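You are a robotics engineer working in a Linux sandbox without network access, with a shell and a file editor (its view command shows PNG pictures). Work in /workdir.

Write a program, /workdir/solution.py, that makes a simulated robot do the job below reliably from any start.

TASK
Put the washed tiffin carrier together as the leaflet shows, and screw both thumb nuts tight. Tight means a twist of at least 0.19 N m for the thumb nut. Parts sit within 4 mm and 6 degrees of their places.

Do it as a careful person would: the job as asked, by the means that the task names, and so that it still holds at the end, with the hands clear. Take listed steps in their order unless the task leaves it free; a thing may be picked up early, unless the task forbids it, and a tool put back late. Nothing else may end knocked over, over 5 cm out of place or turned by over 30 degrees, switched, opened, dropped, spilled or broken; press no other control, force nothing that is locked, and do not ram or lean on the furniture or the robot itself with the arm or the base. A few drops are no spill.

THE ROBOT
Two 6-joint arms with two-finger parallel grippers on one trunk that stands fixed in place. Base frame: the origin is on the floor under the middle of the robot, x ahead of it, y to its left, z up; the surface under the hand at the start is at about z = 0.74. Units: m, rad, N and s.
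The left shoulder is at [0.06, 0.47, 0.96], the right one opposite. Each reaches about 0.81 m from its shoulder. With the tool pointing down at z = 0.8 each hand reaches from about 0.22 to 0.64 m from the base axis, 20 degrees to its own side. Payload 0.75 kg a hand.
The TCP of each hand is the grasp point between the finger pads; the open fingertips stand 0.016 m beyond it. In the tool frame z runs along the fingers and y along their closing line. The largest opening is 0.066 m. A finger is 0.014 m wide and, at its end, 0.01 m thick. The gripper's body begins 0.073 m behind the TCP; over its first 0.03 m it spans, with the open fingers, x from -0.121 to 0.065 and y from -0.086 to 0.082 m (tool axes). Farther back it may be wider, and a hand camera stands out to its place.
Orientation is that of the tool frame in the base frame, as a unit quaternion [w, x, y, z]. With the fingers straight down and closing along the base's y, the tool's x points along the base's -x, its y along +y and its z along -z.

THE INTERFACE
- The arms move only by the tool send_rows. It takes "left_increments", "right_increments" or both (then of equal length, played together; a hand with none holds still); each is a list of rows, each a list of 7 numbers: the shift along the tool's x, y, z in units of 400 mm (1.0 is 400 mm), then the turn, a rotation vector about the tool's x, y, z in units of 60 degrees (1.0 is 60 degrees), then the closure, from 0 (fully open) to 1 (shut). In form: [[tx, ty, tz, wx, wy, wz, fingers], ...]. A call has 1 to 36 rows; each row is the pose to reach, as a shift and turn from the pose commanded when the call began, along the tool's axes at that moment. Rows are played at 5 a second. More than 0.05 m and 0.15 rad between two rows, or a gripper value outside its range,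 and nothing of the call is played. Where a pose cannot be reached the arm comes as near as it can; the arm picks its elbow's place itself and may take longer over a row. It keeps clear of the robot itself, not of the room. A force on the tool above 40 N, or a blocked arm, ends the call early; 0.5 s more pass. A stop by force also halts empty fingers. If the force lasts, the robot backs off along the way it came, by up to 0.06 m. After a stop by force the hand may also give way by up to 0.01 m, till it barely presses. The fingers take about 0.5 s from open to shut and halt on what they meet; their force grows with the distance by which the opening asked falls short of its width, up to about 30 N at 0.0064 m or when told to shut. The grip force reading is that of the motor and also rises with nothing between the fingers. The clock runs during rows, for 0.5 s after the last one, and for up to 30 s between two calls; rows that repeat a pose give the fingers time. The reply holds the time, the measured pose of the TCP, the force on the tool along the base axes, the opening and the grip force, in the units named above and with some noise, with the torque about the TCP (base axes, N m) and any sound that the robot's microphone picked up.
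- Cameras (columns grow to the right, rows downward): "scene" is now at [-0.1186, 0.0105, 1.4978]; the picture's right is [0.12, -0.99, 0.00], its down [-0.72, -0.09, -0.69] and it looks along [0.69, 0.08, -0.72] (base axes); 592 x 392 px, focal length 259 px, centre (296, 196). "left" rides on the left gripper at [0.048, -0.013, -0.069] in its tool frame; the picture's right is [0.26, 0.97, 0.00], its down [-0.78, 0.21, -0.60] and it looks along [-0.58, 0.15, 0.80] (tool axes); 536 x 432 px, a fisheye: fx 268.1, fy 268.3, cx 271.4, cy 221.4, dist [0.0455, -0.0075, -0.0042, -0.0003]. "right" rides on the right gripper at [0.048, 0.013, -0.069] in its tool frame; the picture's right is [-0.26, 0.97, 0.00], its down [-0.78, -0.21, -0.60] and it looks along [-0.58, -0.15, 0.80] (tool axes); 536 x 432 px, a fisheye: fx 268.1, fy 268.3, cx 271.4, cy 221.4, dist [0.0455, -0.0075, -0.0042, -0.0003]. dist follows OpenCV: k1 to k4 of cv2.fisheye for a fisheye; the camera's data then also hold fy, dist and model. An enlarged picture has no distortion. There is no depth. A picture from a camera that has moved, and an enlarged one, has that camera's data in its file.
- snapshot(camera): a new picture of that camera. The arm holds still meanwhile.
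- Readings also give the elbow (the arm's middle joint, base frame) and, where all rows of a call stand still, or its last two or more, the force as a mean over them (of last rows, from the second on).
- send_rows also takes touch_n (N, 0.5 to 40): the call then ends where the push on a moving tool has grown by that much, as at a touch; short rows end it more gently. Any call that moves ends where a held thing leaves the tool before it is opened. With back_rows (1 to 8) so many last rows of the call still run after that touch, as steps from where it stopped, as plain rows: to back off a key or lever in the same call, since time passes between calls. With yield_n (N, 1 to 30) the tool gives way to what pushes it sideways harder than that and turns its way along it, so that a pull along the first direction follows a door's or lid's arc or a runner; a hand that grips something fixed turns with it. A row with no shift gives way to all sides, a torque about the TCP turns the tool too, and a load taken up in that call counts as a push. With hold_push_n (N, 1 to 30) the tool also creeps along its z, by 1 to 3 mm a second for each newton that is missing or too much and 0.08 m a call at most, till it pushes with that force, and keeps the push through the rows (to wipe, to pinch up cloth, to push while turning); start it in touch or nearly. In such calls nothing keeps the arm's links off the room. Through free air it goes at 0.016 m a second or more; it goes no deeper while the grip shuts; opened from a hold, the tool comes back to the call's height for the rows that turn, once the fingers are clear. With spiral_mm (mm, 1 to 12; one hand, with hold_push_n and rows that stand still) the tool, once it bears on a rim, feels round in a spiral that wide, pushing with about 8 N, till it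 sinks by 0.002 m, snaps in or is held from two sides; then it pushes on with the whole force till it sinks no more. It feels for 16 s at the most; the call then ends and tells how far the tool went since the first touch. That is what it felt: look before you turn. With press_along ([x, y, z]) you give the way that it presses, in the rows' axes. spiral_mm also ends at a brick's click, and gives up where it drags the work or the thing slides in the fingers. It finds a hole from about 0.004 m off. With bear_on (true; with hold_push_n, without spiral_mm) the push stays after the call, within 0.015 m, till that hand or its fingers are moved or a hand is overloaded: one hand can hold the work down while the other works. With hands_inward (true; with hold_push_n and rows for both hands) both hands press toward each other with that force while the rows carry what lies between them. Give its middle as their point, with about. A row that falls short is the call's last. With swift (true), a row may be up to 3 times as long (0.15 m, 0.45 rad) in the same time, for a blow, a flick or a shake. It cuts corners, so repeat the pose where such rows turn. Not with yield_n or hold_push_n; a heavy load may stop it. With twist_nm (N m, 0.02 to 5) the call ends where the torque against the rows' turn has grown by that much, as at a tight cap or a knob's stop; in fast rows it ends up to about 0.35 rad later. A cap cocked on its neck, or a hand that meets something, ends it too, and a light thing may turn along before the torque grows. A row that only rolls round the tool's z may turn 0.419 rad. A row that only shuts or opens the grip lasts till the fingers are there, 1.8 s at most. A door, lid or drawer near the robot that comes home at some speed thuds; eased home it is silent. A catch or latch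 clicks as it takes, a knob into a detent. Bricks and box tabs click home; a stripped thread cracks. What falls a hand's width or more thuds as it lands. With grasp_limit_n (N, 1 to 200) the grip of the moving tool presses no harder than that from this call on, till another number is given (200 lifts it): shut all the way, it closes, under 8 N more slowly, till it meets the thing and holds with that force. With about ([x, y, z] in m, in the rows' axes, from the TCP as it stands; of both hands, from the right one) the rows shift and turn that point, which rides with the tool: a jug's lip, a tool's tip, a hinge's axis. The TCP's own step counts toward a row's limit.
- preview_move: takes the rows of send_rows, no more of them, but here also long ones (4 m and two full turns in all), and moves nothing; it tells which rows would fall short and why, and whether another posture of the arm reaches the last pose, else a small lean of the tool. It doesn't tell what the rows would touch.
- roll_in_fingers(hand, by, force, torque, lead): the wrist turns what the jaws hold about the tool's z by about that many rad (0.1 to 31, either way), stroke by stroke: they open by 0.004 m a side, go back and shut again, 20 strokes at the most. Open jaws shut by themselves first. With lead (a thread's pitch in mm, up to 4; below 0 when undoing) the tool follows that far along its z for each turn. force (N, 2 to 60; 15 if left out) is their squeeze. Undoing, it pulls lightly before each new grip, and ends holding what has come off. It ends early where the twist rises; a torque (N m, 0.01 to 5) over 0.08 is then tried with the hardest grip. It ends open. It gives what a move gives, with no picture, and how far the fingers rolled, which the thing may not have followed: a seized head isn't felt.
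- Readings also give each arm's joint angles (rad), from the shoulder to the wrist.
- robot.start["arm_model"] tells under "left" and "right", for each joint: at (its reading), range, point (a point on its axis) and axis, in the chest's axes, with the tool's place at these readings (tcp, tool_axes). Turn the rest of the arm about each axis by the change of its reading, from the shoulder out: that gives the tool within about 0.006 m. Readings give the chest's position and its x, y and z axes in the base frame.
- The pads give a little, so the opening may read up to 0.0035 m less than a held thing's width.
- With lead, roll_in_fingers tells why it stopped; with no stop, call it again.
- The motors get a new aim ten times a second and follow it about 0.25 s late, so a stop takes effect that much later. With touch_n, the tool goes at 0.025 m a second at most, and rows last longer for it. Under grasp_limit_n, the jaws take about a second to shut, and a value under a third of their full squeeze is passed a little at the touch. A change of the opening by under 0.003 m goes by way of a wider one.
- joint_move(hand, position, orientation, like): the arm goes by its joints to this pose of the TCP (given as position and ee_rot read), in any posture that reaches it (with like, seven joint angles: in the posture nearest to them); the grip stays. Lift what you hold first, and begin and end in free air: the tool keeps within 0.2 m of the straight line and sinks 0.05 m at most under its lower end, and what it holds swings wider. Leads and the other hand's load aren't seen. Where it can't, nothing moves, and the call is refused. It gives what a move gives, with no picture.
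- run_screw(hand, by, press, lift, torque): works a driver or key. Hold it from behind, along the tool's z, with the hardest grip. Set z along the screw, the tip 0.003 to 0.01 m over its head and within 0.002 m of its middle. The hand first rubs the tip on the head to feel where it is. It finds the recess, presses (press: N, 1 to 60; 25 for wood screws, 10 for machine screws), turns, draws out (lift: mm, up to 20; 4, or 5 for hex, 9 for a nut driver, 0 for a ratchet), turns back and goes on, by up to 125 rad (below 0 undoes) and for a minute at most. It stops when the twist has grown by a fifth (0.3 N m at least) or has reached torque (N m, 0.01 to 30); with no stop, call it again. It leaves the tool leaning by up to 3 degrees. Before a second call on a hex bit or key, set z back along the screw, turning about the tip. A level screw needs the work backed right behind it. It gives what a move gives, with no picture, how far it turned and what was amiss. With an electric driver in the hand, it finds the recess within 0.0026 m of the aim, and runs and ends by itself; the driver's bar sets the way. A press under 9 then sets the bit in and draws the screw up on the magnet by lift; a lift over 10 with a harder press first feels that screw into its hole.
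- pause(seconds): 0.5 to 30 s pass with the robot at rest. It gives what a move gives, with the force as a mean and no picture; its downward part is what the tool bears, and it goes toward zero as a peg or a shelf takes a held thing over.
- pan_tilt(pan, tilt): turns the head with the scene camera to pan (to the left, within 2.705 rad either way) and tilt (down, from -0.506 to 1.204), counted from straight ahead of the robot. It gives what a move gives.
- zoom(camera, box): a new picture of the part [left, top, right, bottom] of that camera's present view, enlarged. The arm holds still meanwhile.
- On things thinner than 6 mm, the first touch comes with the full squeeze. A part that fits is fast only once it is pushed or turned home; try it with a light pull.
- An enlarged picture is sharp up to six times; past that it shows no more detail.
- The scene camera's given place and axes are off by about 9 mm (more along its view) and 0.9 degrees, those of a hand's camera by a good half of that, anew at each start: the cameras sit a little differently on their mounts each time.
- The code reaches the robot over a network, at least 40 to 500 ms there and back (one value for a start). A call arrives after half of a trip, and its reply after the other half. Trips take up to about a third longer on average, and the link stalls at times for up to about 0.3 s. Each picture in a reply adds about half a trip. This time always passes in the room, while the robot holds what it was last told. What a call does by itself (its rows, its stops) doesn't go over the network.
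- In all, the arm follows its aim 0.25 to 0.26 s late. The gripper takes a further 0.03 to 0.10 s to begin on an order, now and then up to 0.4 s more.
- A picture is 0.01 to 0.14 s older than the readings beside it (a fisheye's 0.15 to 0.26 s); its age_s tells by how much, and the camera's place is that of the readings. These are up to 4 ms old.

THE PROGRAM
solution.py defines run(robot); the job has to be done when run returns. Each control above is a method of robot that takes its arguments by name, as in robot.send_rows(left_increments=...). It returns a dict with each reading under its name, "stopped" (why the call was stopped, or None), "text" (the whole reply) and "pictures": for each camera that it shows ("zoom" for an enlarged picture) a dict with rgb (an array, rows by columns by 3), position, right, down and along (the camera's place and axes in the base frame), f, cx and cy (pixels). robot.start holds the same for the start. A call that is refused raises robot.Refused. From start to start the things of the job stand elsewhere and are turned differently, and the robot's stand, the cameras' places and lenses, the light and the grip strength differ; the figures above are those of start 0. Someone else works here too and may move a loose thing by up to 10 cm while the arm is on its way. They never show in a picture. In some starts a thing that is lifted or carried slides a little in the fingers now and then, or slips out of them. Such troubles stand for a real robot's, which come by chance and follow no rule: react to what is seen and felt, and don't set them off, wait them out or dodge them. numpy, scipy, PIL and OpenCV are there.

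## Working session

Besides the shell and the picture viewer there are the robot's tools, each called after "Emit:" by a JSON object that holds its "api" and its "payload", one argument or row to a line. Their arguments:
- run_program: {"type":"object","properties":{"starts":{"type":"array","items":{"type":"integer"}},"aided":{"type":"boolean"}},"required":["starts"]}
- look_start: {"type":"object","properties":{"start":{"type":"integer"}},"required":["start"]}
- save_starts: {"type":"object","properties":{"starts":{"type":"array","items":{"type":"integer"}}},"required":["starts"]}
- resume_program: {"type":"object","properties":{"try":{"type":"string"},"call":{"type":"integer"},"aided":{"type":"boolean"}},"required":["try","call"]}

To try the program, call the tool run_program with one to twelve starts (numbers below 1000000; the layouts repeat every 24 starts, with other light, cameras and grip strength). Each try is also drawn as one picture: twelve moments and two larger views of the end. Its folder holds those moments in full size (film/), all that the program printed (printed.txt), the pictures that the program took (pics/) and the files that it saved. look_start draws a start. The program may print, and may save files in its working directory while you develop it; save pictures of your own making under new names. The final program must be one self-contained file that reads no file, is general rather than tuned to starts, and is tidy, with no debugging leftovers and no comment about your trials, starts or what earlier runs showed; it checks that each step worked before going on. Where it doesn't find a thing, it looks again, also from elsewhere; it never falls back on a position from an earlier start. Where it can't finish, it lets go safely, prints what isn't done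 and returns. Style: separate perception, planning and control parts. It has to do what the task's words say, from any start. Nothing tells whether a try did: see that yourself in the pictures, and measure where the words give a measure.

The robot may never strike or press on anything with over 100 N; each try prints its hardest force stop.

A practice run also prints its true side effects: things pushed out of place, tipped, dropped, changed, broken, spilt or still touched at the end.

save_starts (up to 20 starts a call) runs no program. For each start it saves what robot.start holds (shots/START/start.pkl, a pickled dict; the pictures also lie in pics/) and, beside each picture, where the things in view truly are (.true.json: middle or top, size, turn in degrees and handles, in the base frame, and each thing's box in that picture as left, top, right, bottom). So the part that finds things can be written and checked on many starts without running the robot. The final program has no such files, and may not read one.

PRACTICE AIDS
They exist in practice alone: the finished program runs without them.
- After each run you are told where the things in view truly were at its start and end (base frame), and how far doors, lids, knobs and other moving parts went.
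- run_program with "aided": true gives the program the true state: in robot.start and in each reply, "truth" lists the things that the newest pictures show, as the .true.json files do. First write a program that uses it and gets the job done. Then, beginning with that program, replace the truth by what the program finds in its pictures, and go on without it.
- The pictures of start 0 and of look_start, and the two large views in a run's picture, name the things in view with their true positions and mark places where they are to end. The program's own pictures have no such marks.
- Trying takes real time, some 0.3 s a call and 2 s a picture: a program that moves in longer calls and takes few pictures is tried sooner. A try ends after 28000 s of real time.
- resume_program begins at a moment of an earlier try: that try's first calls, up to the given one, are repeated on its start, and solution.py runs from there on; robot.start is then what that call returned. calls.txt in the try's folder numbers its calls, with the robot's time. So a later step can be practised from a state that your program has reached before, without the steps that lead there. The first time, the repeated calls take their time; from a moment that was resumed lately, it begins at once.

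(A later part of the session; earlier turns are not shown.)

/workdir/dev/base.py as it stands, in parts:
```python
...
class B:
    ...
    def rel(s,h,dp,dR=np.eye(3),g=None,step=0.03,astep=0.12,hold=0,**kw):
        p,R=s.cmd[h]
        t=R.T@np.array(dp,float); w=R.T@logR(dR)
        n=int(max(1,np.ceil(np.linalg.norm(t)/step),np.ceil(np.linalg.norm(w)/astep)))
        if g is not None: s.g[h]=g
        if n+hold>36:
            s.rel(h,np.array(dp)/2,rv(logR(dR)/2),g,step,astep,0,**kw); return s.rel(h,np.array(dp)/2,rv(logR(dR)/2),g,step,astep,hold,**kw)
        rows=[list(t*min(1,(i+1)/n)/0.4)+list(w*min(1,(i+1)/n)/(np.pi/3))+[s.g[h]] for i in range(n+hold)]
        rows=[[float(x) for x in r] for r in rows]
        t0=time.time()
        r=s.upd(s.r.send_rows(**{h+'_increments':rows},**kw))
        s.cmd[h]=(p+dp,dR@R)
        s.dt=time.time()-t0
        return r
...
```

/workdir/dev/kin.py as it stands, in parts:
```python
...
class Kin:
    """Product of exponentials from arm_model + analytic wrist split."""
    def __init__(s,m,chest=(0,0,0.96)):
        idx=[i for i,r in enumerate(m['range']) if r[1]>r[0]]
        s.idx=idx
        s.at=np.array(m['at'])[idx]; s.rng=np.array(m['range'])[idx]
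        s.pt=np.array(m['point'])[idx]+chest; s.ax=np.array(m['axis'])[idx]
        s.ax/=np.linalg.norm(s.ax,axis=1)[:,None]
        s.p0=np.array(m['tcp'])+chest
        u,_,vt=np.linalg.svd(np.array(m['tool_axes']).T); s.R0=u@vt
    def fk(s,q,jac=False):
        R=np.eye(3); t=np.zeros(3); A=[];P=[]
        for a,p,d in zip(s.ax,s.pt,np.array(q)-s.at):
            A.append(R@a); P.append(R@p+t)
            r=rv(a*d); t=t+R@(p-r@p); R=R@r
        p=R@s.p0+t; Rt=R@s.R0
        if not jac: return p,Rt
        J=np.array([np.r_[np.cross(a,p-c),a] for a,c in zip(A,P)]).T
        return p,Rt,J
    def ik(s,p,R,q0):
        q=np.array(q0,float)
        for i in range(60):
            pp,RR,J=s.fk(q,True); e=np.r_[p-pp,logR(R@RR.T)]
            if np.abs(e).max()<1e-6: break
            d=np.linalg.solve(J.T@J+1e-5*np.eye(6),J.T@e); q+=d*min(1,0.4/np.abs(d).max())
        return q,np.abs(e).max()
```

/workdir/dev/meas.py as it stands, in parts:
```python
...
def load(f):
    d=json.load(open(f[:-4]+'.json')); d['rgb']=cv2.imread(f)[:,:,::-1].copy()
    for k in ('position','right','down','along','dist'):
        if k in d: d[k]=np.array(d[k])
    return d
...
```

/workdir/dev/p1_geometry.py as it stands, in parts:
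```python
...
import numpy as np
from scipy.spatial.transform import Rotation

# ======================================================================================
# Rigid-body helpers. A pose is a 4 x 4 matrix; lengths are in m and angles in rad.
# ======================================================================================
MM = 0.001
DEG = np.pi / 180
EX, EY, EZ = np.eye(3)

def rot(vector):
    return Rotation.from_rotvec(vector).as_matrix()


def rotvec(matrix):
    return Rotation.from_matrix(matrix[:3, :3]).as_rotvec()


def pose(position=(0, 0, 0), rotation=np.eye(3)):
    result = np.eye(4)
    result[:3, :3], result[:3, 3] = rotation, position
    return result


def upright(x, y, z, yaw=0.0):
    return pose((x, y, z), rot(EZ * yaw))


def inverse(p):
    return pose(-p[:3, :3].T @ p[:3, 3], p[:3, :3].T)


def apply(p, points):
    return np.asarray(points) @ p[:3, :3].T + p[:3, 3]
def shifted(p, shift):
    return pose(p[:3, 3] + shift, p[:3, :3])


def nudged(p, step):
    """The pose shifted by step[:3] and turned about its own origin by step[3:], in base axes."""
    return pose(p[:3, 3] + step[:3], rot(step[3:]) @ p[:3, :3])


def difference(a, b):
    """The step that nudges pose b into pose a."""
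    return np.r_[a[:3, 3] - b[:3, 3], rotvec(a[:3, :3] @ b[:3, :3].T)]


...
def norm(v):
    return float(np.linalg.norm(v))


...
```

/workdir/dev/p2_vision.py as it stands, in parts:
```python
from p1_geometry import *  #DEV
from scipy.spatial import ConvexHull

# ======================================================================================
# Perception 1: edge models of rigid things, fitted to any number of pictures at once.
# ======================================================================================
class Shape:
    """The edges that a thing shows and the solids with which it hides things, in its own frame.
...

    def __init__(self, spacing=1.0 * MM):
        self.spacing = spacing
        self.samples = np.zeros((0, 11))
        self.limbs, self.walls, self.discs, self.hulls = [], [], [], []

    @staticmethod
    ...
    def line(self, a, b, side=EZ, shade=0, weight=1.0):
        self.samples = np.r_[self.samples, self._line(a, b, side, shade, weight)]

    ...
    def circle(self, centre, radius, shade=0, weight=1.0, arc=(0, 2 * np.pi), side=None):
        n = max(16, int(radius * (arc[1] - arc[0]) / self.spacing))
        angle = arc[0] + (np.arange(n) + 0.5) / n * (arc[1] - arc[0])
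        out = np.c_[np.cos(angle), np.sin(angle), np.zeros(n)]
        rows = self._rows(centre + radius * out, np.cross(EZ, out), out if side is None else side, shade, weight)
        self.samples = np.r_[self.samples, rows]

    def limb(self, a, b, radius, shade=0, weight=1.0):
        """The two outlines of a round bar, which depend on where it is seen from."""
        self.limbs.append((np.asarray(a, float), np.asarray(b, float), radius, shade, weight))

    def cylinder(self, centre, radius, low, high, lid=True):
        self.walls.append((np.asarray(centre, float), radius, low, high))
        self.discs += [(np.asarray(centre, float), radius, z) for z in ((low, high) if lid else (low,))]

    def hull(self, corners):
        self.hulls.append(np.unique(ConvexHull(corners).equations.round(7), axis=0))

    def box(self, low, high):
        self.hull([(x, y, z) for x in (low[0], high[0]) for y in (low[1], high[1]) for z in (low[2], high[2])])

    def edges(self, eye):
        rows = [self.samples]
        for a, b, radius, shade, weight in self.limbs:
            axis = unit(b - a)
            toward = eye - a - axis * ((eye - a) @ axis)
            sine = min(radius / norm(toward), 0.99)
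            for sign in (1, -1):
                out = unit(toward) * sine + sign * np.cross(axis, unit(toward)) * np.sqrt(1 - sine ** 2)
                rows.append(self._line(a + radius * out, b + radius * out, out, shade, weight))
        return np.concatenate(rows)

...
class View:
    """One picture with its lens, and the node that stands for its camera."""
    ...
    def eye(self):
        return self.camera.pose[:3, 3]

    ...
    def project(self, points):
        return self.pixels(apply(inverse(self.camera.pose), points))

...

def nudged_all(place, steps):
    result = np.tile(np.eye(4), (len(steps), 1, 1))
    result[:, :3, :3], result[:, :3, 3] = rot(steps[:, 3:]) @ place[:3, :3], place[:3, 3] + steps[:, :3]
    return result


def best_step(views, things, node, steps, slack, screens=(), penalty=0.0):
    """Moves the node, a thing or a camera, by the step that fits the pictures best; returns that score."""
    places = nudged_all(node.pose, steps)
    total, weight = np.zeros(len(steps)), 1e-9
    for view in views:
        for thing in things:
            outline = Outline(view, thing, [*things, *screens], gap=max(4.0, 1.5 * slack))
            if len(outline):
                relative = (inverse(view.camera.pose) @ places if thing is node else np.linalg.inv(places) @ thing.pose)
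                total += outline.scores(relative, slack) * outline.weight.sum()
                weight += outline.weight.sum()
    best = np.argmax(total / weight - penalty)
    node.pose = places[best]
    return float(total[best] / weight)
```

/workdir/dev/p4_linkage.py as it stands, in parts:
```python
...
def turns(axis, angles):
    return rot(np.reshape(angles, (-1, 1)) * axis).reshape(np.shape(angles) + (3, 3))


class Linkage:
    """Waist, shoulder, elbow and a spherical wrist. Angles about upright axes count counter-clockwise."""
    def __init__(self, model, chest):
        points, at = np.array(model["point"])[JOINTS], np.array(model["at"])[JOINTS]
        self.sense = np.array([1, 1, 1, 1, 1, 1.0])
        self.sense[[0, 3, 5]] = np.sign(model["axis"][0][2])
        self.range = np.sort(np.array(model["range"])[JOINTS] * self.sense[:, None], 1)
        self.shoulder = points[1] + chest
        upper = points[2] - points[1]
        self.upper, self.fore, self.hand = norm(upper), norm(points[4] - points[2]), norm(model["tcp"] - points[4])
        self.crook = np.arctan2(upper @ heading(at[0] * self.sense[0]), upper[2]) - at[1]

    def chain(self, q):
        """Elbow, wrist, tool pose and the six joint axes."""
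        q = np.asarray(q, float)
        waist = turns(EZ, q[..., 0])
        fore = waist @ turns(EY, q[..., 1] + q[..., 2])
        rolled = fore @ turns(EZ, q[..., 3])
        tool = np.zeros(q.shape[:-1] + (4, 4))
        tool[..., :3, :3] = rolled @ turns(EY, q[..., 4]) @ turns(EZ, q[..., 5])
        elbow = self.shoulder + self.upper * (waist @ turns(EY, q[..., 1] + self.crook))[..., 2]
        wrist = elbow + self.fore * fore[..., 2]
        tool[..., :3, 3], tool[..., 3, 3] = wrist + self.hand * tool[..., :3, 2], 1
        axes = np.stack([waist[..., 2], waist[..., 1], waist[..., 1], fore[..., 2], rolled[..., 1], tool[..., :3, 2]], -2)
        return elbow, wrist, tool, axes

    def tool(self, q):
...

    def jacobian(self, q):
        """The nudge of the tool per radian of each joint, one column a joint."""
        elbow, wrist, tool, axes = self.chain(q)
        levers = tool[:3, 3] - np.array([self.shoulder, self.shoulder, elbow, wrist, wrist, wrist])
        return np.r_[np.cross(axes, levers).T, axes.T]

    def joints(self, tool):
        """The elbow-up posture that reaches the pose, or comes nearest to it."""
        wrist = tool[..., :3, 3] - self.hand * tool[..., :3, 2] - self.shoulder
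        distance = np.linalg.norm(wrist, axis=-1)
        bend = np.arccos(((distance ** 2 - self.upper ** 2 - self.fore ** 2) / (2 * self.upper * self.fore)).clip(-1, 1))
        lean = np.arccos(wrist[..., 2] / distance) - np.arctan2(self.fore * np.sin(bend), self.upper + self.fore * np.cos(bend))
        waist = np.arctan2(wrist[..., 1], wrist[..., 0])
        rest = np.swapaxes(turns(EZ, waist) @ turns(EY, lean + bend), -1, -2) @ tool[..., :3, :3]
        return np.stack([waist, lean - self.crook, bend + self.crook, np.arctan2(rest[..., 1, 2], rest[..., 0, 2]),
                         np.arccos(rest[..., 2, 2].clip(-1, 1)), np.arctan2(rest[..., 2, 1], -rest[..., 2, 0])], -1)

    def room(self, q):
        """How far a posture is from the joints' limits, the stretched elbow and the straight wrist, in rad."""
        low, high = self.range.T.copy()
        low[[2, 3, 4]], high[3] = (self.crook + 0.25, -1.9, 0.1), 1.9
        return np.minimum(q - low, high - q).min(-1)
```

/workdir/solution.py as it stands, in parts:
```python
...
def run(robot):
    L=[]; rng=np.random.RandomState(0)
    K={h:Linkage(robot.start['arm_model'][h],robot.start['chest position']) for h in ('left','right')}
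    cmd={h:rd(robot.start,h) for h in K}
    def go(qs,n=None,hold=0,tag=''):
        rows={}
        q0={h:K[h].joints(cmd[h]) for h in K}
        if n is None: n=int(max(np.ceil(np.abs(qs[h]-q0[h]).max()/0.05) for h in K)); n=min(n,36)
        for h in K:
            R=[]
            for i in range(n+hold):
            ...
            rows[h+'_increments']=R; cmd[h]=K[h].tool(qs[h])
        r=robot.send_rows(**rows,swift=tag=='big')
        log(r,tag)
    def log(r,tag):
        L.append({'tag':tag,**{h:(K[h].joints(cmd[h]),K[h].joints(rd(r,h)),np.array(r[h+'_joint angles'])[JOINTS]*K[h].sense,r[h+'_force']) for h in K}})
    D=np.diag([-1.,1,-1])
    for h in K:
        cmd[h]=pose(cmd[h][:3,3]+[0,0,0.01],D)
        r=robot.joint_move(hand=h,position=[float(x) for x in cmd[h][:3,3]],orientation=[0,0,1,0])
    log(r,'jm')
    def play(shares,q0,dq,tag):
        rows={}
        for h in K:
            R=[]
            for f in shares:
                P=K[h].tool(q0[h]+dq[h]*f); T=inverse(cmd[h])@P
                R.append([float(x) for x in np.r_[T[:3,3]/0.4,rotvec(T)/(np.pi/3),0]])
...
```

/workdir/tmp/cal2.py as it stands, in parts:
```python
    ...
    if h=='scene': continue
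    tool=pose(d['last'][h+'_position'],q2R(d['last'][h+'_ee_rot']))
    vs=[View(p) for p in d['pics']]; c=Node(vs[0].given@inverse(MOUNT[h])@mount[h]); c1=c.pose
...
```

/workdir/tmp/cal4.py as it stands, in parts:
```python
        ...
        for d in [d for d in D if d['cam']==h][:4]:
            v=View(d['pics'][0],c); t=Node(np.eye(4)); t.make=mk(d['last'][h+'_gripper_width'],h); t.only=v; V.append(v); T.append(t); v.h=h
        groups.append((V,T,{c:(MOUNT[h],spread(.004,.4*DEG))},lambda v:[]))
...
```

View /workdir/tmp/a.png

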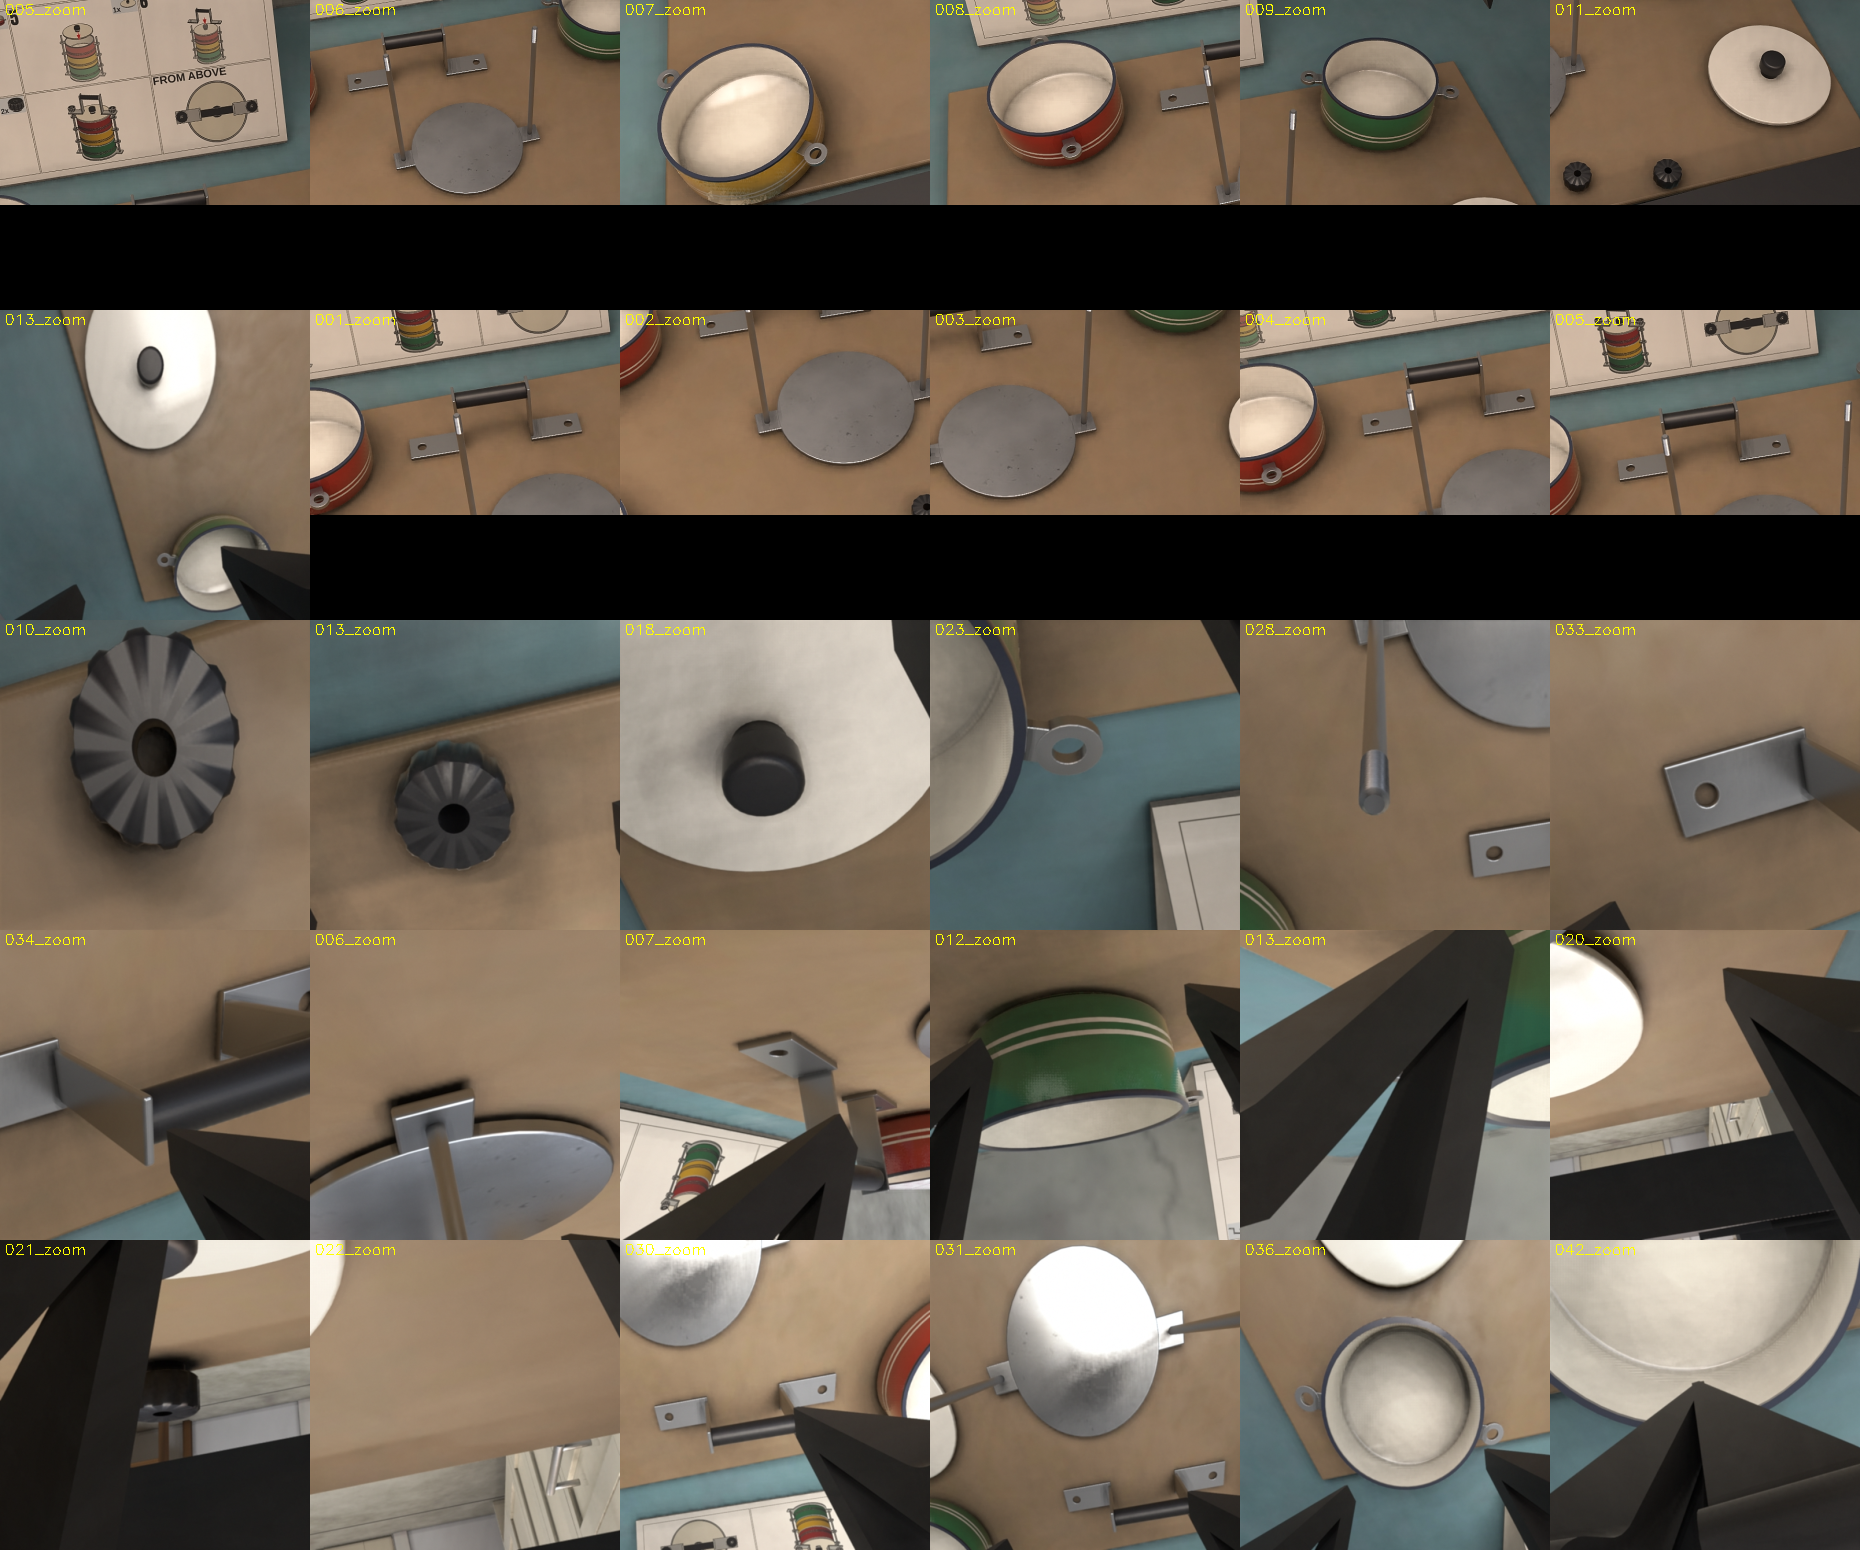

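```bash
cd /workdir/dev; python3 - <<'EOF'
s=open('p2_vision.py').read()
s=s.replace('''from scipy.spatial import ConvexHull
''','''from functools import cached_property, lru_cache
from scipy.spatial import ConvexHull
''')
s=s.replace('''    def __init__(self, spacing=1.0 * MM):
        self.spacing = spacing
        self.samples = np.zeros((0, 11))
        self.limbs, self.walls, self.discs, self.hulls = [], [], [], []
''','''    def __init__(self, spacing=1.0 * MM, mesh=7 * MM):
        self.spacing, self.mesh = spacing, mesh
        self.samples = np.zeros((0, 11))
        self.limbs, self.walls, self.discs, self.hulls = [], [], [], []
        self.facets = np.zeros((0, 3, 3))
''')
s=s.replace('''        self.hulls.append(np.unique(ConvexHull(corners).equations.round(7), axis=0))
''','''        hull = ConvexHull(corners)
        self.hulls.append(np.unique(hull.equations.round(7), axis=0))
        self.facets = np.r_[self.facets, hull.points[hull.simplices]]
''')
s=s.replace('''    def edges(self, eye):
''','''    @cached_property
    def skin(self):
        """Points spread over the surfaces of the solids."""
        points = []
        for facet in self.facets:
            n = int(np.ptp(facet, axis=0).max() / self.mesh) + 1
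            u, v = np.mgrid[:n + 1, :n + 1].reshape(2, -1)
            points.append((np.c_[u, v, n - u - v][u + v <= n] / n) @ facet)
        steps = lambda low, high: np.linspace(low, high, int((high - low) / self.mesh) + 2)
        rings = [(centre, radius, z) for centre, radius, low, high in self.walls for z in steps(low, high)]
        rings += [(centre, r, z) for centre, radius, z in self.discs for r in steps(0, radius)[::2]]
        for centre, radius, z in rings:
            angle = np.linspace(0, 2 * np.pi, int(2 * np.pi * radius / self.mesh) + 4)
            points.append(np.c_[centre + radius * np.c_[np.cos(angle), np.sin(angle)], np.full(len(angle), z)])
        points = np.concatenate(points)
        return points[np.unique(np.round(points / (0.6 * self.mesh)), axis=0, return_index=True)[1]]

    @cached_property
    def radius(self):
        return float(np.linalg.norm(self.skin, axis=1).max())

    def distance(self, points):
        """How far the nearest of the points stays outside the solids; never more than the true distance."""
        gaps = [(points @ planes[:, :3].T + planes[:, 3]).max(1) for planes in self.hulls]
        gaps += [np.maximum(np.linalg.norm(points[:, :2] - centre, axis=1) - radius,
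                            np.maximum(low - points[:, 2], points[:, 2] - high))
                 for centre, radius, low, high in self.walls]
        return float(np.min(gaps, initial=np.inf))

    def edges(self, eye):
''')
open('p2_vision.py','w').write(s)
EOF
cat > p3_parts.py <<'EOF'
from p2_vision import *  #DEV

# ======================================================================================
# Perception 2: the shapes of the carrier's parts, of the furniture and of the hands.
# A part's frame lies in the middle of its underside, with x through its two holes.
# ======================================================================================

ROD_X, ROD_TOP, BASE_TOP = 74.1 * MM, 181 * MM, 5 * MM
RIM_TOP, LUG_LOW = 54.3 * MM, 40 * MM
LID_TOP, KNOB_TOP = 9 * MM, 32 * MM
FOOT_TOP, BAR_Z = 3 * MM, 61.7 * MM
NUT_TOP, NUT_RADIUS = 17 * MM, 12.7 * MM
BOARD_SIZE = np.array([0.66, 0.36, 0.01])
FINGER_TIP, WIDEST = 17 * MM, 66 * MM


def mm(*values):
    return np.array(values, float) * MM


def frame_shape():
    shape = Shape()
    shape.circle(EZ * BASE_TOP, 63.9 * MM)
    shape.cylinder((0, 0), 63.4 * MM, 0, 4.7 * MM)
    for k in (1, -1):
        rod = EX * k * ROD_X
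        shape.path([mm(k * 64, 11, 5), mm(k * 84, 11, 5), mm(k * 84, -11, 5), mm(k * 64, -11, 5)])
        shape.limb(rod + mm(0, 0, 8), rod + mm(0, 0, 164), 2.65 * MM)
        shape.limb(rod + mm(0, 0, 166), rod + mm(0, 0, 180), 3.0 * MM, weight=3)
        shape.circle(rod + EZ * ROD_TOP, 2.3 * MM, weight=2)
        shape.cylinder(rod[:2], 2.4 * MM, 0, ROD_TOP - 0.5 * MM)
        shape.box(mm(k * 64, -10.6, 0), mm(k * 83.6, 10.6, 4.6))
    return shape


def tin_shape():
    shape = Shape()
    shape.circle(EZ * RIM_TOP, 57.05 * MM, shade=-1)
    shape.circle(EZ * RIM_TOP, 60.85 * MM, shade=1, weight=0.5)
    shape.limb(mm(0, 0, 8), mm(0, 0, 40), 60.25 * MM)
    for z in (19.3, 25.3):
        for k in (1, -1):
            shape.circle(mm(0, 0, z - 1.3 * k), 60.25 * MM, shade=k, weight=0.5, side=EZ)
    shape.cylinder((0, 0), 58.8 * MM, 3 * MM, 53.5 * MM, lid=False)
    for k in (1, -1):
        lug = EX * k * ROD_X + mm(0, 0, 43.9)
        shape.circle(lug, 4.5 * MM, weight=3)
        shape.circle(lug, 9 * MM, weight=3, arc=np.arccos(k) + np.array([-2.4, 2.4]))
        shape.cylinder(lug[:2], 8.6 * MM, LUG_LOW + 2.5 * MM, 43.4 * MM)
    return shape


def lid_shape():
    shape = Shape()
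    shape.circle(EZ * LID_TOP, 61 * MM, shade=-1)
    for z in (18, 30.3):
        shape.circle(mm(0, 0, z), 11.85 * MM, shade=1, weight=2)
    shape.limb(mm(0, 0, 18), mm(0, 0, 30), 11.85 * MM, shade=1, weight=2)
    shape.cylinder((0, 0), 11.4 * MM, LID_TOP, 30 * MM)
    shape.cylinder((0, 0), 60.5 * MM, 5.5 * MM, LID_TOP - 0.4 * MM)
    return shape


def handle_shape():
    shape = Shape()
    for k in (1, -1):
        shape.path([mm(k * 38, 13, 3), mm(k * 86, 13, 3), mm(k * 86, -13, 3), mm(k * 38, -13, 3)])
        shape.circle(EX * k * ROD_X + EZ * FOOT_TOP, 4.05 * MM, weight=2)
        shape.path([mm(k * 36.5, 13, 4), mm(k * 36.5, 13, 72), mm(k * 36.5, -13, 72), mm(k * 36.5, -13, 4)], weight=0.6)
        shape.path([mm(k * 34.2, 13, 4), mm(k * 34.2, 13, 72), mm(k * 34.2, -13, 72), mm(k * 34.2, -13, 4)], weight=0.6)
        shape.box(mm(k * 34.5, -12.7, 0), mm(k * 36.2, 12.7, 71.7))
        shape.box(mm(k * 36.2, -12.7, 0), mm(k * 85.7, 12.7, 2.7))
    shape.limb(mm(-33, 0, 0) + EZ * BAR_Z, mm(33, 0, 0) + EZ * BAR_Z, 7.7 * MM, shade=1, weight=2)
    shape.hull([mm(x, 7.3 * np.cos(a), 7.3 * np.sin(a)) + EZ * BAR_Z for x in (34, -34) for a in np.arange(12) * 30 * DEG])
    return shape


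def nut_shape():
    shape = Shape(spacing=0.6 * MM, mesh=4 * MM)
    for z in (5.5, 16.7):
        shape.circle(mm(0, 0, z), NUT_RADIUS, shade=1)
    shape.limb(mm(0, 0, 6), mm(0, 0, 16), NUT_RADIUS + 0.2 * MM, shade=1)
    shape.circle(EZ * NUT_TOP, 3.3 * MM, shade=1, weight=2)
    shape.circle(mm(0, 0, 0), 3.3 * MM, shade=1)
    shape.circle(mm(0, 0, 0.2), 7.5 * MM, shade=1)
    shape.limb(mm(0, 0, 0.5), mm(0, 0, 5), 7.5 * MM, shade=1)
    shape.cylinder((0, 0), 12.2 * MM, 5.8 * MM, 16.6 * MM)
    shape.cylinder((0, 0), 7.1 * MM, 0.4 * MM, 5.8 * MM)
    return shape


def board_shape():
    """The board's frame lies in the middle of its top."""
    shape = Shape(spacing=3 * MM)
    shape.path([BOARD_SIZE * (x, y, 0) / 2 for x, y in ((1, 1), (-1, 1), (-1, -1), (1, -1), (1, 1))])
    return shape


FRAME, TIN, LID, HANDLE, NUT, BOARD = frame_shape(), tin_shape(), lid_shape(), handle_shape(), nut_shape(), board_shape()


@lru_cache(None)
def finger_edges(opening_mm):
    """The fingers' outline as the camera on the same hand sees it."""
    shape = Shape()
    tip_out, tip_in, root_out, root_in = mm(6.35, 2, 17.15), mm(-3.4, -0.1, 17.15), mm(14.4, 19.75, -23), mm(-25.2, 6, -43)
    for k in (1, -1):
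        on = lambda p: (p + mm(0, opening_mm / 2, 0)) * (1, k, 1)
        shape.line(on(tip_out), on(0.1 * tip_out + 0.9 * root_out), side=k * EY, shade=1)
        shape.line(on(tip_in), on(root_in), side=-k * EY, shade=1)
        shape.line(on(tip_out * (1, 0, 1)), on(tip_in), side=-k * EY, shade=1)
    return shape


@lru_cache(None)
def hand_shape(opening_mm, side, camera=True):
    """The gripper in the tool frame; side is +1 for the left hand and -1 for the right one."""
    shape = Shape(mesh=12 * MM)
    finger = [(7, -0.5, 18), (-4.5, -0.5, 18), (7, 3, 18), (-4.5, 3, 18), (17, 22, -28), (-20, 22, -28),
              (-31, 4, -55), (-31, 30, -55), (22, 4, -50), (22, 28, -50), (-31, 4, -74), (-31, 30, -74), (18, 30, -74)]
    for k in (1, -1):
        shape.hull([mm(x, k * (y + opening_mm / 2), z) for x, y, z in finger])
    shape.box(mm(-36, -86, -100), mm(26, 86, -73))
    shape.box(mm(-40, -38, -150), mm(34, 38, -100))
    shape.box(mm(-121, -22, -140), mm(-36, 22, -73))
    shape.box(mm(-26, -34, -225), mm(26, 34, -150))
    if camera:
        shape.box(mm(26, -13 * side - 15, -100), mm(66, -13 * side + 15, -64))
    return shape


def link_shape(length, half_width):
    shape = Shape(mesh=20 * MM)
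    shape.cylinder((0, 0), half_width, -0.02, length + 0.02)
    return shape
EOF
cat > p5_arm.py <<'EOF'
from p3_parts import *  #DEV
from p4_linkage import *  #DEV

# ======================================================================================
# Control 1: one arm. It learns from its camera where its tool truly is, and leads its
# soft joints by as much as weight and friction hold them back.
# ======================================================================================


class Trouble(Exception):
    """A step did not work out."""


class Link:
    """The robot's controls, with the newest readings."""

    def __init__(self, robot):
        self.robot, self.readings = robot, dict(robot.start)

    def call(self, control, **arguments):
        try:
            reply = getattr(self.robot, control)(**arguments)
        except self.robot.Refused as refusal:
            raise Trouble(f"{control} was refused: {refusal}")
        self.readings.update(reply)
        return reply


class ReadingError:
    """The nudge from the tool's read pose to its true one, as a Gaussian process over the postures."""

    DEVIATIONS = np.r_[[1.2 * DEG] * 3, [2.5 * DEG] * 3,           # offsets of the joints
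                       0.15 * DEG, 0.15 * DEG, 1.5 * DEG,          # their give under weight, per N m
                       0.01, 0.01, 0.004, 0.2 * DEG, 0.2 * DEG, DEG,   # offset of the scene camera's frame
                       [MM] * 3, [0.3 * DEG] * 3]                  # error left in the hand camera's mount
    LOCAL = np.diag(np.r_[[1.2 * MM] * 3, [0.3 * DEG] * 3] ** 2)

    def __init__(self, linkage):
        self.linkage = linkage
        self.postures, self.errors, self.noises = [], [], []
        self.weights = np.zeros(len(self.DEVIATIONS))

    def features(self, q):
        jacobian, tool = self.linkage.jacobian(q), self.linkage.tool(q)
        rigid = np.tile(np.eye(6), q.shape[:-1] + (1, 1))
        rigid[..., :3, 3:] = np.swapaxes(np.cross(np.eye(3), tool[..., None, :3, 3]), -1, -2)
        own = np.zeros_like(rigid)
        own[..., :3, :3] = own[..., 3:, 3:] = tool[..., :3, :3]
        give = (jacobian * self.linkage.weight(q)[..., None, :])[..., [1, 2, 4]]
        return np.concatenate([jacobian, give, rigid, own], -1) * self.DEVIATIONS

    def _kernel(self, first, second):
        rows, columns = (self.features(q).reshape(6 * len(q), -1) for q in (first, second))
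        apart = np.linalg.norm(first[:, None] - second, axis=-1)
        return rows @ columns.T + np.kron(np.exp(-apart / 0.6), self.LOCAL)

    def learn(self, q, error, noise):
        self.postures.append(q), self.errors.append(error), self.noises.append(noise)
        seen = np.array(self.postures)
        self._inverse = np.linalg.inv(self._kernel(seen, seen) + block_diag(*self.noises))
        self._pulls = self._inverse @ np.concatenate(self.errors)
        self.weights = self.features(seen).reshape(6 * len(seen), -1).T @ self._pulls

    def at(self, q):
        """The expected nudge for each of the postures."""
        nudge = self.features(q) @ self.weights
        if self.postures:
            apart = np.linalg.norm(q[..., None, :] - np.array(self.postures), axis=-1)
            nudge += np.exp(-apart / 0.6) @ self._pulls.reshape(-1, 6) @ self.LOCAL
        return nudge

    def covariance(self, q):
        prior = self._kernel(q[None], q[None])
        if not self.postures:
            return prior
        between = self._kernel(q[None], np.array(self.postures))
        return prior - between @ self._inverse @ between.T


class Arm:
    SAG = np.array([0, 2.9, 3.0, 11, 10, 0]) * 1e-3                # rad per N m of weight
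    FRICTION = np.array([5.2, 3.0, 3.0, 2.5, 2.2, 4.8]) * 1e-3     # rad
    LOAD_FRICTION = np.array([0, 1.4, 1.6, 2.5, 0, 0]) * 1e-3      # rad per N m of weight

    def __init__(self, link, name):
        self.link, self.name, self.side = link, name, 1 if name == "left" else -1
        self.linkage = Linkage(link.readings["arm_model"][name], link.readings["chest position"])
        self.error = ReadingError(self.linkage)
        self.given_mount = self.mount = inverse(self.reading) @ View(link.readings["pictures"][name]).given
        self.closure, self.load = 0.0, 0.0
        self.held, self.in_hand = None, None
        self.guess_command()

    @property
    def reading(self):
        w, x, y, z = self.link.readings[self.name + "_ee_rot"]
        return pose(self.link.readings[self.name + "_position"], Rotation.from_quat([x, y, z, w]).as_matrix())

    @property
    def opening(self):
        return max(0.0, self.link.readings[self.name + "_gripper_width"])

    @property
    def joints(self):
        return self.linkage.joints(self.reading)

    @property
    def pose(self):
        return self.pose_at(self.joints)

    def pose_at(self, q):
        """Where the tool truly is at these joint readings."""
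        return nudged(self.linkage.tool(q), self.error.at(q))

    def joints_for(self, goal):
        """The joint readings at which the tool truly is at the goal."""
        q = self.linkage.joints(goal)
        for _ in range(2):
            q = self.linkage.joints(nudged(goal, -self.error.at(q)))
        return q

    def guess_command(self):
        """Takes up the commanded pose again after the robot has moved it by itself."""
        q = self.joints
        self.command = self.linkage.tool(q + self.SAG * self.linkage.weight(q, self.load))

    def fix_command(self):
        """Makes the commanded pose known exactly, by commanding the guessed one outright."""
        self.guess_command()
        x, y, z, w = Rotation.from_matrix(self.command[:3, :3]).as_quat().tolist()
        self.link.call("joint_move", hand=self.name, position=self.command[:3, 3].tolist(), orientation=[w, x, y, z])

    def play(self, commands, **options):
        """Sends the poses as rows, with the present closure."""
        for chunk in np.array_split(commands, 1 + (len(commands) - 1) // 36):
            relative = inverse(self.command) @ chunk
            rows = np.c_[relative[:, :3, 3] / 0.4, rotvec(relative) / (60 * DEG), np.full(len(chunk), self.closure)]
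            reply = self.link.call("send_rows", **{self.name + "_increments": rows.tolist()}, **options)
            self.command = chunk[-1]
            if reply["stopped"]:
                self.guess_command()
                raise Trouble(f"the {self.name} arm was stopped: {reply['stopped']}")

    def follow(self, path, speed=0.16, relax=True):
        """Runs from the present posture through the postures of the path, and eases in at its end."""
        path = np.r_[self.joints[None], path]
        path = resampled(path, np.abs(np.diff(path, axis=0)).max(1) / 0.02)
        tools = self.linkage.tool(path)
        steps = difference(tools[1:], tools[:-1])
        lengths = np.maximum(np.linalg.norm(steps[:, :3], axis=1) / (0.2 * speed), np.linalg.norm(steps[:, 3:], axis=1) / 0.11)
        rows = resampled(path, lengths, ease=True)[1:]
        moves = np.diff(np.r_[path[:1], rows], axis=0)
        sliding = np.sign(moves) * (np.abs(rows - path[0]).max(0) > 0.0008)
        if relax:
            rows, sliding = np.r_[rows, rows[-1:], rows[-1:]], np.r_[sliding, sliding[-1:], np.zeros((1, 6))]
        weight = self.linkage.weight(rows, self.load)
        self.play(self.linkage.tool(rows + self.SAG * weight + sliding * (self.FRICTION + self.LOAD_FRICTION * np.abs(weight))))

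    def straight(self, start, goal):
        """The postures along a straight line between two poses."""
        step = difference(goal, start)
        count = int(max(norm(step[:3]) / 0.01, norm(step[3:]) / 0.1)) + 1
        return self.joints_for(nudged(start, np.outer(np.arange(1, count + 1) / count, step)))

    def move(self, goal, speed=0.06, relax=True):
        path = self.straight(self.pose, goal)
        if self.linkage.room(path).min() < 0:
            raise Trouble(f"the {self.name} arm cannot reach that far")
        self.follow(path, speed, relax)

    def grip(self, opening, **options):
        self.closure = float(np.clip(1 - opening / WIDEST, 0, 1))
        self.play(np.array([self.command] * 3), **options)


def resampled(path, lengths, ease=False):
    """Points along a path whose legs have these lengths, at most one unit apart."""
    along = np.r_[0, np.cumsum(lengths + 1e-9)]
    if ease:
        count = int(along[-1]) + 4
        pace = np.minimum(1, np.minimum(0.45 * np.arange(1, count + 1), 0.3 * np.arange(count, 0, -1) - 0.15))
        marks = np.r_[0, np.cumsum(pace)] / pace.sum() * along[-1]
    else:
        marks = np.union1d(along, np.arange(along[-1]))
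    return np.stack([np.interp(marks, along, values) for values in path.T], 1)
EOF
python3 - <<'EOF'
s=open('p4_linkage.py').read()
i=s.index('    def jacobian'); j=s.index('    def joints')
s=s[:i]+'''    def _motions(self, q, points):
        """How each of the points moves per radian of each joint: [..., point, joint, axis]."""
        elbow, wrist, _, axes = self.chain(q)
        shoulder = np.broadcast_to(self.shoulder, elbow.shape)
        pivots = np.stack([shoulder, shoulder, elbow, wrist, wrist, wrist], -2)
        return np.cross(axes[..., None, :, :], points[..., None, :] - pivots[..., None, :, :]), axes

    def jacobian(self, q):
        """The nudge of the tool per radian of each joint, one column a joint."""
        motions, axes = self._motions(q, self.tool(q)[..., None, :3, 3])
        return np.swapaxes(np.concatenate([motions[..., 0, :, :], axes], -1), -1, -2)

    def weight(self, q, load=0.0):
        """The torque in each joint that holds up the arm and a load (kg) at the tool."""
        elbow, wrist, tool, _ = self.chain(q)
        centres = np.stack([0.3 * self.shoulder + 0.7 * elbow, 0.45 * elbow + 0.55 * wrist,
                            tool[..., :3, :] @ (-0.02, 0, -0.115, 1), tool[..., :3, 3]], -2)
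        masses = np.array([0.8, 0.75, 0.7, load])[:, None] * (np.arange(6) < np.array([2, 3, 6, 6])[:, None])
        return 9.81 * (self._motions(q, centres)[0][..., 2] * masses).sum(-2)

'''+s[j:]
s=s.replace("self.sense = np.array([1, 1, 1, 1, 1, 1.0])","self.sense = np.ones(6)")
open('p4_linkage.py','w').write(s)
s=open('p1_geometry.py').read()
s=s.replace("from scipy.spatial.transform","from scipy.linalg import block_diag\nfrom scipy.spatial.transform")
s=s.replace('''def rot(vector):
    return Rotation.from_rotvec(vector).as_matrix()


def rotvec(matrix):
    return Rotation.from_matrix(matrix[:3, :3]).as_rotvec()


def pose(position=(0, 0, 0), rotation=np.eye(3)):
    result = np.eye(4)
    result[:3, :3], result[:3, 3] = rotation, position
    return result


def upright(x, y, z, yaw=0.0):
    return pose((x, y, z), rot(EZ * yaw))


def inverse(p):
    return pose(-p[:3, :3].T @ p[:3, 3], p[:3, :3].T)
''','''def rot(vector):
    vector = np.array(vector, float)
    return Rotation.from_rotvec(vector.reshape(-1, 3)).as_matrix().reshape(vector.shape + (3,))


def rotvec(p):
    return Rotation.from_matrix(p[..., :3, :3].reshape(-1, 3, 3)).as_rotvec().reshape(p.shape[:-2] + (3,))


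def pose(position=(0, 0, 0), rotation=np.eye(3)):
    result = np.zeros(np.broadcast_shapes(np.shape(position)[:-1], np.shape(rotation)[:-2]) + (4, 4))
    result[..., :3, :3], result[..., :3, 3], result[..., 3, 3] = rotation, position, 1
    return result


def upright(x, y, z, yaw=0.0):
    return pose((x, y, z), rot(EZ * yaw))


def inverse(p):
    back = np.swapaxes(p[..., :3, :3], -1, -2)
    return pose(-(back @ p[..., :3, 3:])[..., 0], back)
''')
s=s.replace("return pose(p[:3, 3] + shift, p[:3, :3])","return pose(p[..., :3, 3] + shift, p[..., :3, :3])")
s=s.replace("return pose(p[:3, 3] + step[:3], rot(step[3:]) @ p[:3, :3])","return pose(p[..., :3, 3] + step[..., :3], rot(step[..., 3:]) @ p[..., :3, :3])")
s=s.replace("return np.r_[a[:3, 3] - b[:3, 3], rotvec(a[:3, :3] @ b[:3, :3].T)]","return np.concatenate([a[..., :3, 3] - b[..., :3, 3], rotvec(a @ inverse(b))], -1)")
s=s.replace("# Rigid-body helpers. A pose is a 4 x 4 matrix; lengths are in m and angles in rad.","# Rigid-body helpers. A pose is a 4 x 4 matrix, and most functions take stacks of them.\n# Lengths are in m and angles in rad.")
open('p1_geometry.py','w').write(s)
s=open('p4_linkage.py').read()
s=s.replace('''    return rot(np.reshape(angles, (-1, 1)) * axis).reshape(np.shape(angles) + (3, 3))
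''','''    """Rotations about one axis."""
    cross, angles = np.cross(np.eye(3), axis), np.asarray(angles)[..., None, None]
    return np.eye(3) + np.sin(angles) * cross + (1 - np.cos(angles)) * (cross @ cross)
''')
s=s.replace('''        tool = np.zeros(q.shape[:-1] + (4, 4))
        tool[..., :3, :3] = rolled @ turns(EY, q[..., 4]) @ turns(EZ, q[..., 5])
''','''        hand = rolled @ turns(EY, q[..., 4]) @ turns(EZ, q[..., 5])
''').replace('''        tool[..., :3, 3], tool[..., 3, 3] = wrist + self.hand * tool[..., :3, 2], 1
        axes = np.stack([waist[..., 2], waist[..., 1], waist[..., 1], fore[..., 2], rolled[..., 1], tool[..., :3, 2]], -2)
        return elbow, wrist, tool, axes
''','''        axes = np.stack([waist[..., 2], waist[..., 1], waist[..., 1], fore[..., 2], rolled[..., 1], hand[..., 2]], -2)
        return elbow, wrist, pose(wrist + self.hand * hand[..., 2], hand), axes
''')
open('p4_linkage.py','w').write(s)
s=open('p2_vision.py').read()
i=s.index('def nudged_all'); j=s.index('def best_step')
s=s[:i]+s[j:]
s=s.replace("nudged_all(node.pose, steps)","nudged(node.pose, steps)").replace("np.linalg.inv(places)","inverse(places)")
open('p2_vision.py','w').write(s)
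EOF
cat > ../tmp/t.py <<'EOF'
import sys,pickle,time; sys.path.insert(0,'/workdir/dev')
from p5_arm import *
np.set_printoptions(precision=4,suppress=True)
class R: start=pickle.load(open('/workdir/shots/0/start.pkl','rb'))
L=Link(R); a=Arm(L,'left'); print(np.allclose(turns(EZ,.3),rot(EZ*.3)),a.joints,a.command,a.linkage.weight(a.joints),a.mount)
print(np.sqrt(np.diag(a.error.covariance(a.joints))))
a.error.learn(a.joints,np.array([.003,.002,0,.03,.01,.02]),np.eye(6)*1e-6); print(a.error.at(a.joints), difference(a.pose_at(a.joints_for(a.reading)),a.reading))
t=time.time(); a.joints_for(np.tile(a.reading,(10000,1,1))); print(time.time()-t)
t=time.time(); a.linkage.joints(np.tile(a.reading,(10000,1,1))); print(time.time()-t)
for s in (FRAME,TIN,LID,HANDLE,NUT,hand_shape(30,1)): print(len(s.skin),s.radius)
EOF
OMP_NUM_THREADS=1 python3 ../tmp/t.py
```

```text
True [-0.7318  0.2299  1.4463 -0.0002  1.4866 -0.7278] [[-1.      0.0041  0.0054  0.374 ]
 [ 0.0041  1.     -0.0039  0.1882]
 [-0.0054 -0.0038 -1.      1.0173]
 [ 0.      0.      0.      1.    ]] [ 0.     -5.8382 -3.3461  0.0907 -0.0902 -0.0019] [[ 0.2569 -0.7755 -0.5767  0.048 ]
 [ 0.9664  0.2062  0.1531 -0.013 ]
 [ 0.0002 -0.5967  0.8025 -0.0698]
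 [ 0.      0.      0.      1.    ]]
[0.0159 0.017  0.0136 0.0499 0.0512 0.0522]
[ 0.003  0.002 -0.     0.03   0.01   0.02 ] [ 0.  0.  0. -0. -0.  0.]
0.34188246726989746
0.010219335556030273
678 0.19604208731800424
645 0.09298139598866001
426 0.06110818275812169
714 0.08667796721197377
155 0.020600970850908944
1651 0.22903493183355242
```

```bash
cd /workdir; cat > solution.py <<'EOF'
import sys,os,pickle; sys.path.insert(0,'/workdir/dev')
from p5_arm import *
DOWN=np.diag([-1.,1,-1])
def run(robot):
    L=Link(robot); arms=[Arm(L,h) for h in ('left','right')]; D={'truth':robot.start['truth']}
    for a in arms:
        a.fix_command(); p=a.reading[:3,3]
        a.follow(a.joints_for(np.array([pose([p[0],p[1],1.03],DOWN),pose([0.33,a.side*0.62,1.03],DOWN)])))
        print(difference(a.reading,pose([0.33,a.side*0.62,1.03],DOWN)).round(4))
    r=L.call('pan_tilt',pan=0,tilt=0.85); print(r['pictures'].keys())
    r=L.call('snapshot',camera='scene'); D['whole']=r['pictures']['scene']; D['truth']=r['truth']; v=View(D['whole'])
    def zoom(P,k):
        half=v.size/k/2; c=np.clip(v.project(np.array(P,float))+0.5,half,v.size-half)
        return L.call('zoom',camera='scene',box=np.r_[c-half,c+half].tolist())['pictures']['zoom']
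    D['tiles']=[zoom([0.39,y,0.76],3) for y in (0.265,-0.265)]
    D['zooms']=[]
    for t in D['truth']:
        if 'board' in t['name'] or not any(k in t['name'] for k in ('carrier','tin','handle','nut')): continue
        D['zooms'].append((t,zoom(t['centre'],{'carrier frame':4.5,'tiffin carrier leaflet':3.4}.get(t['name'],6))))
    pickle.dump(D,open('data.pkl','wb'))
EOF
```

```text
(no output)
```

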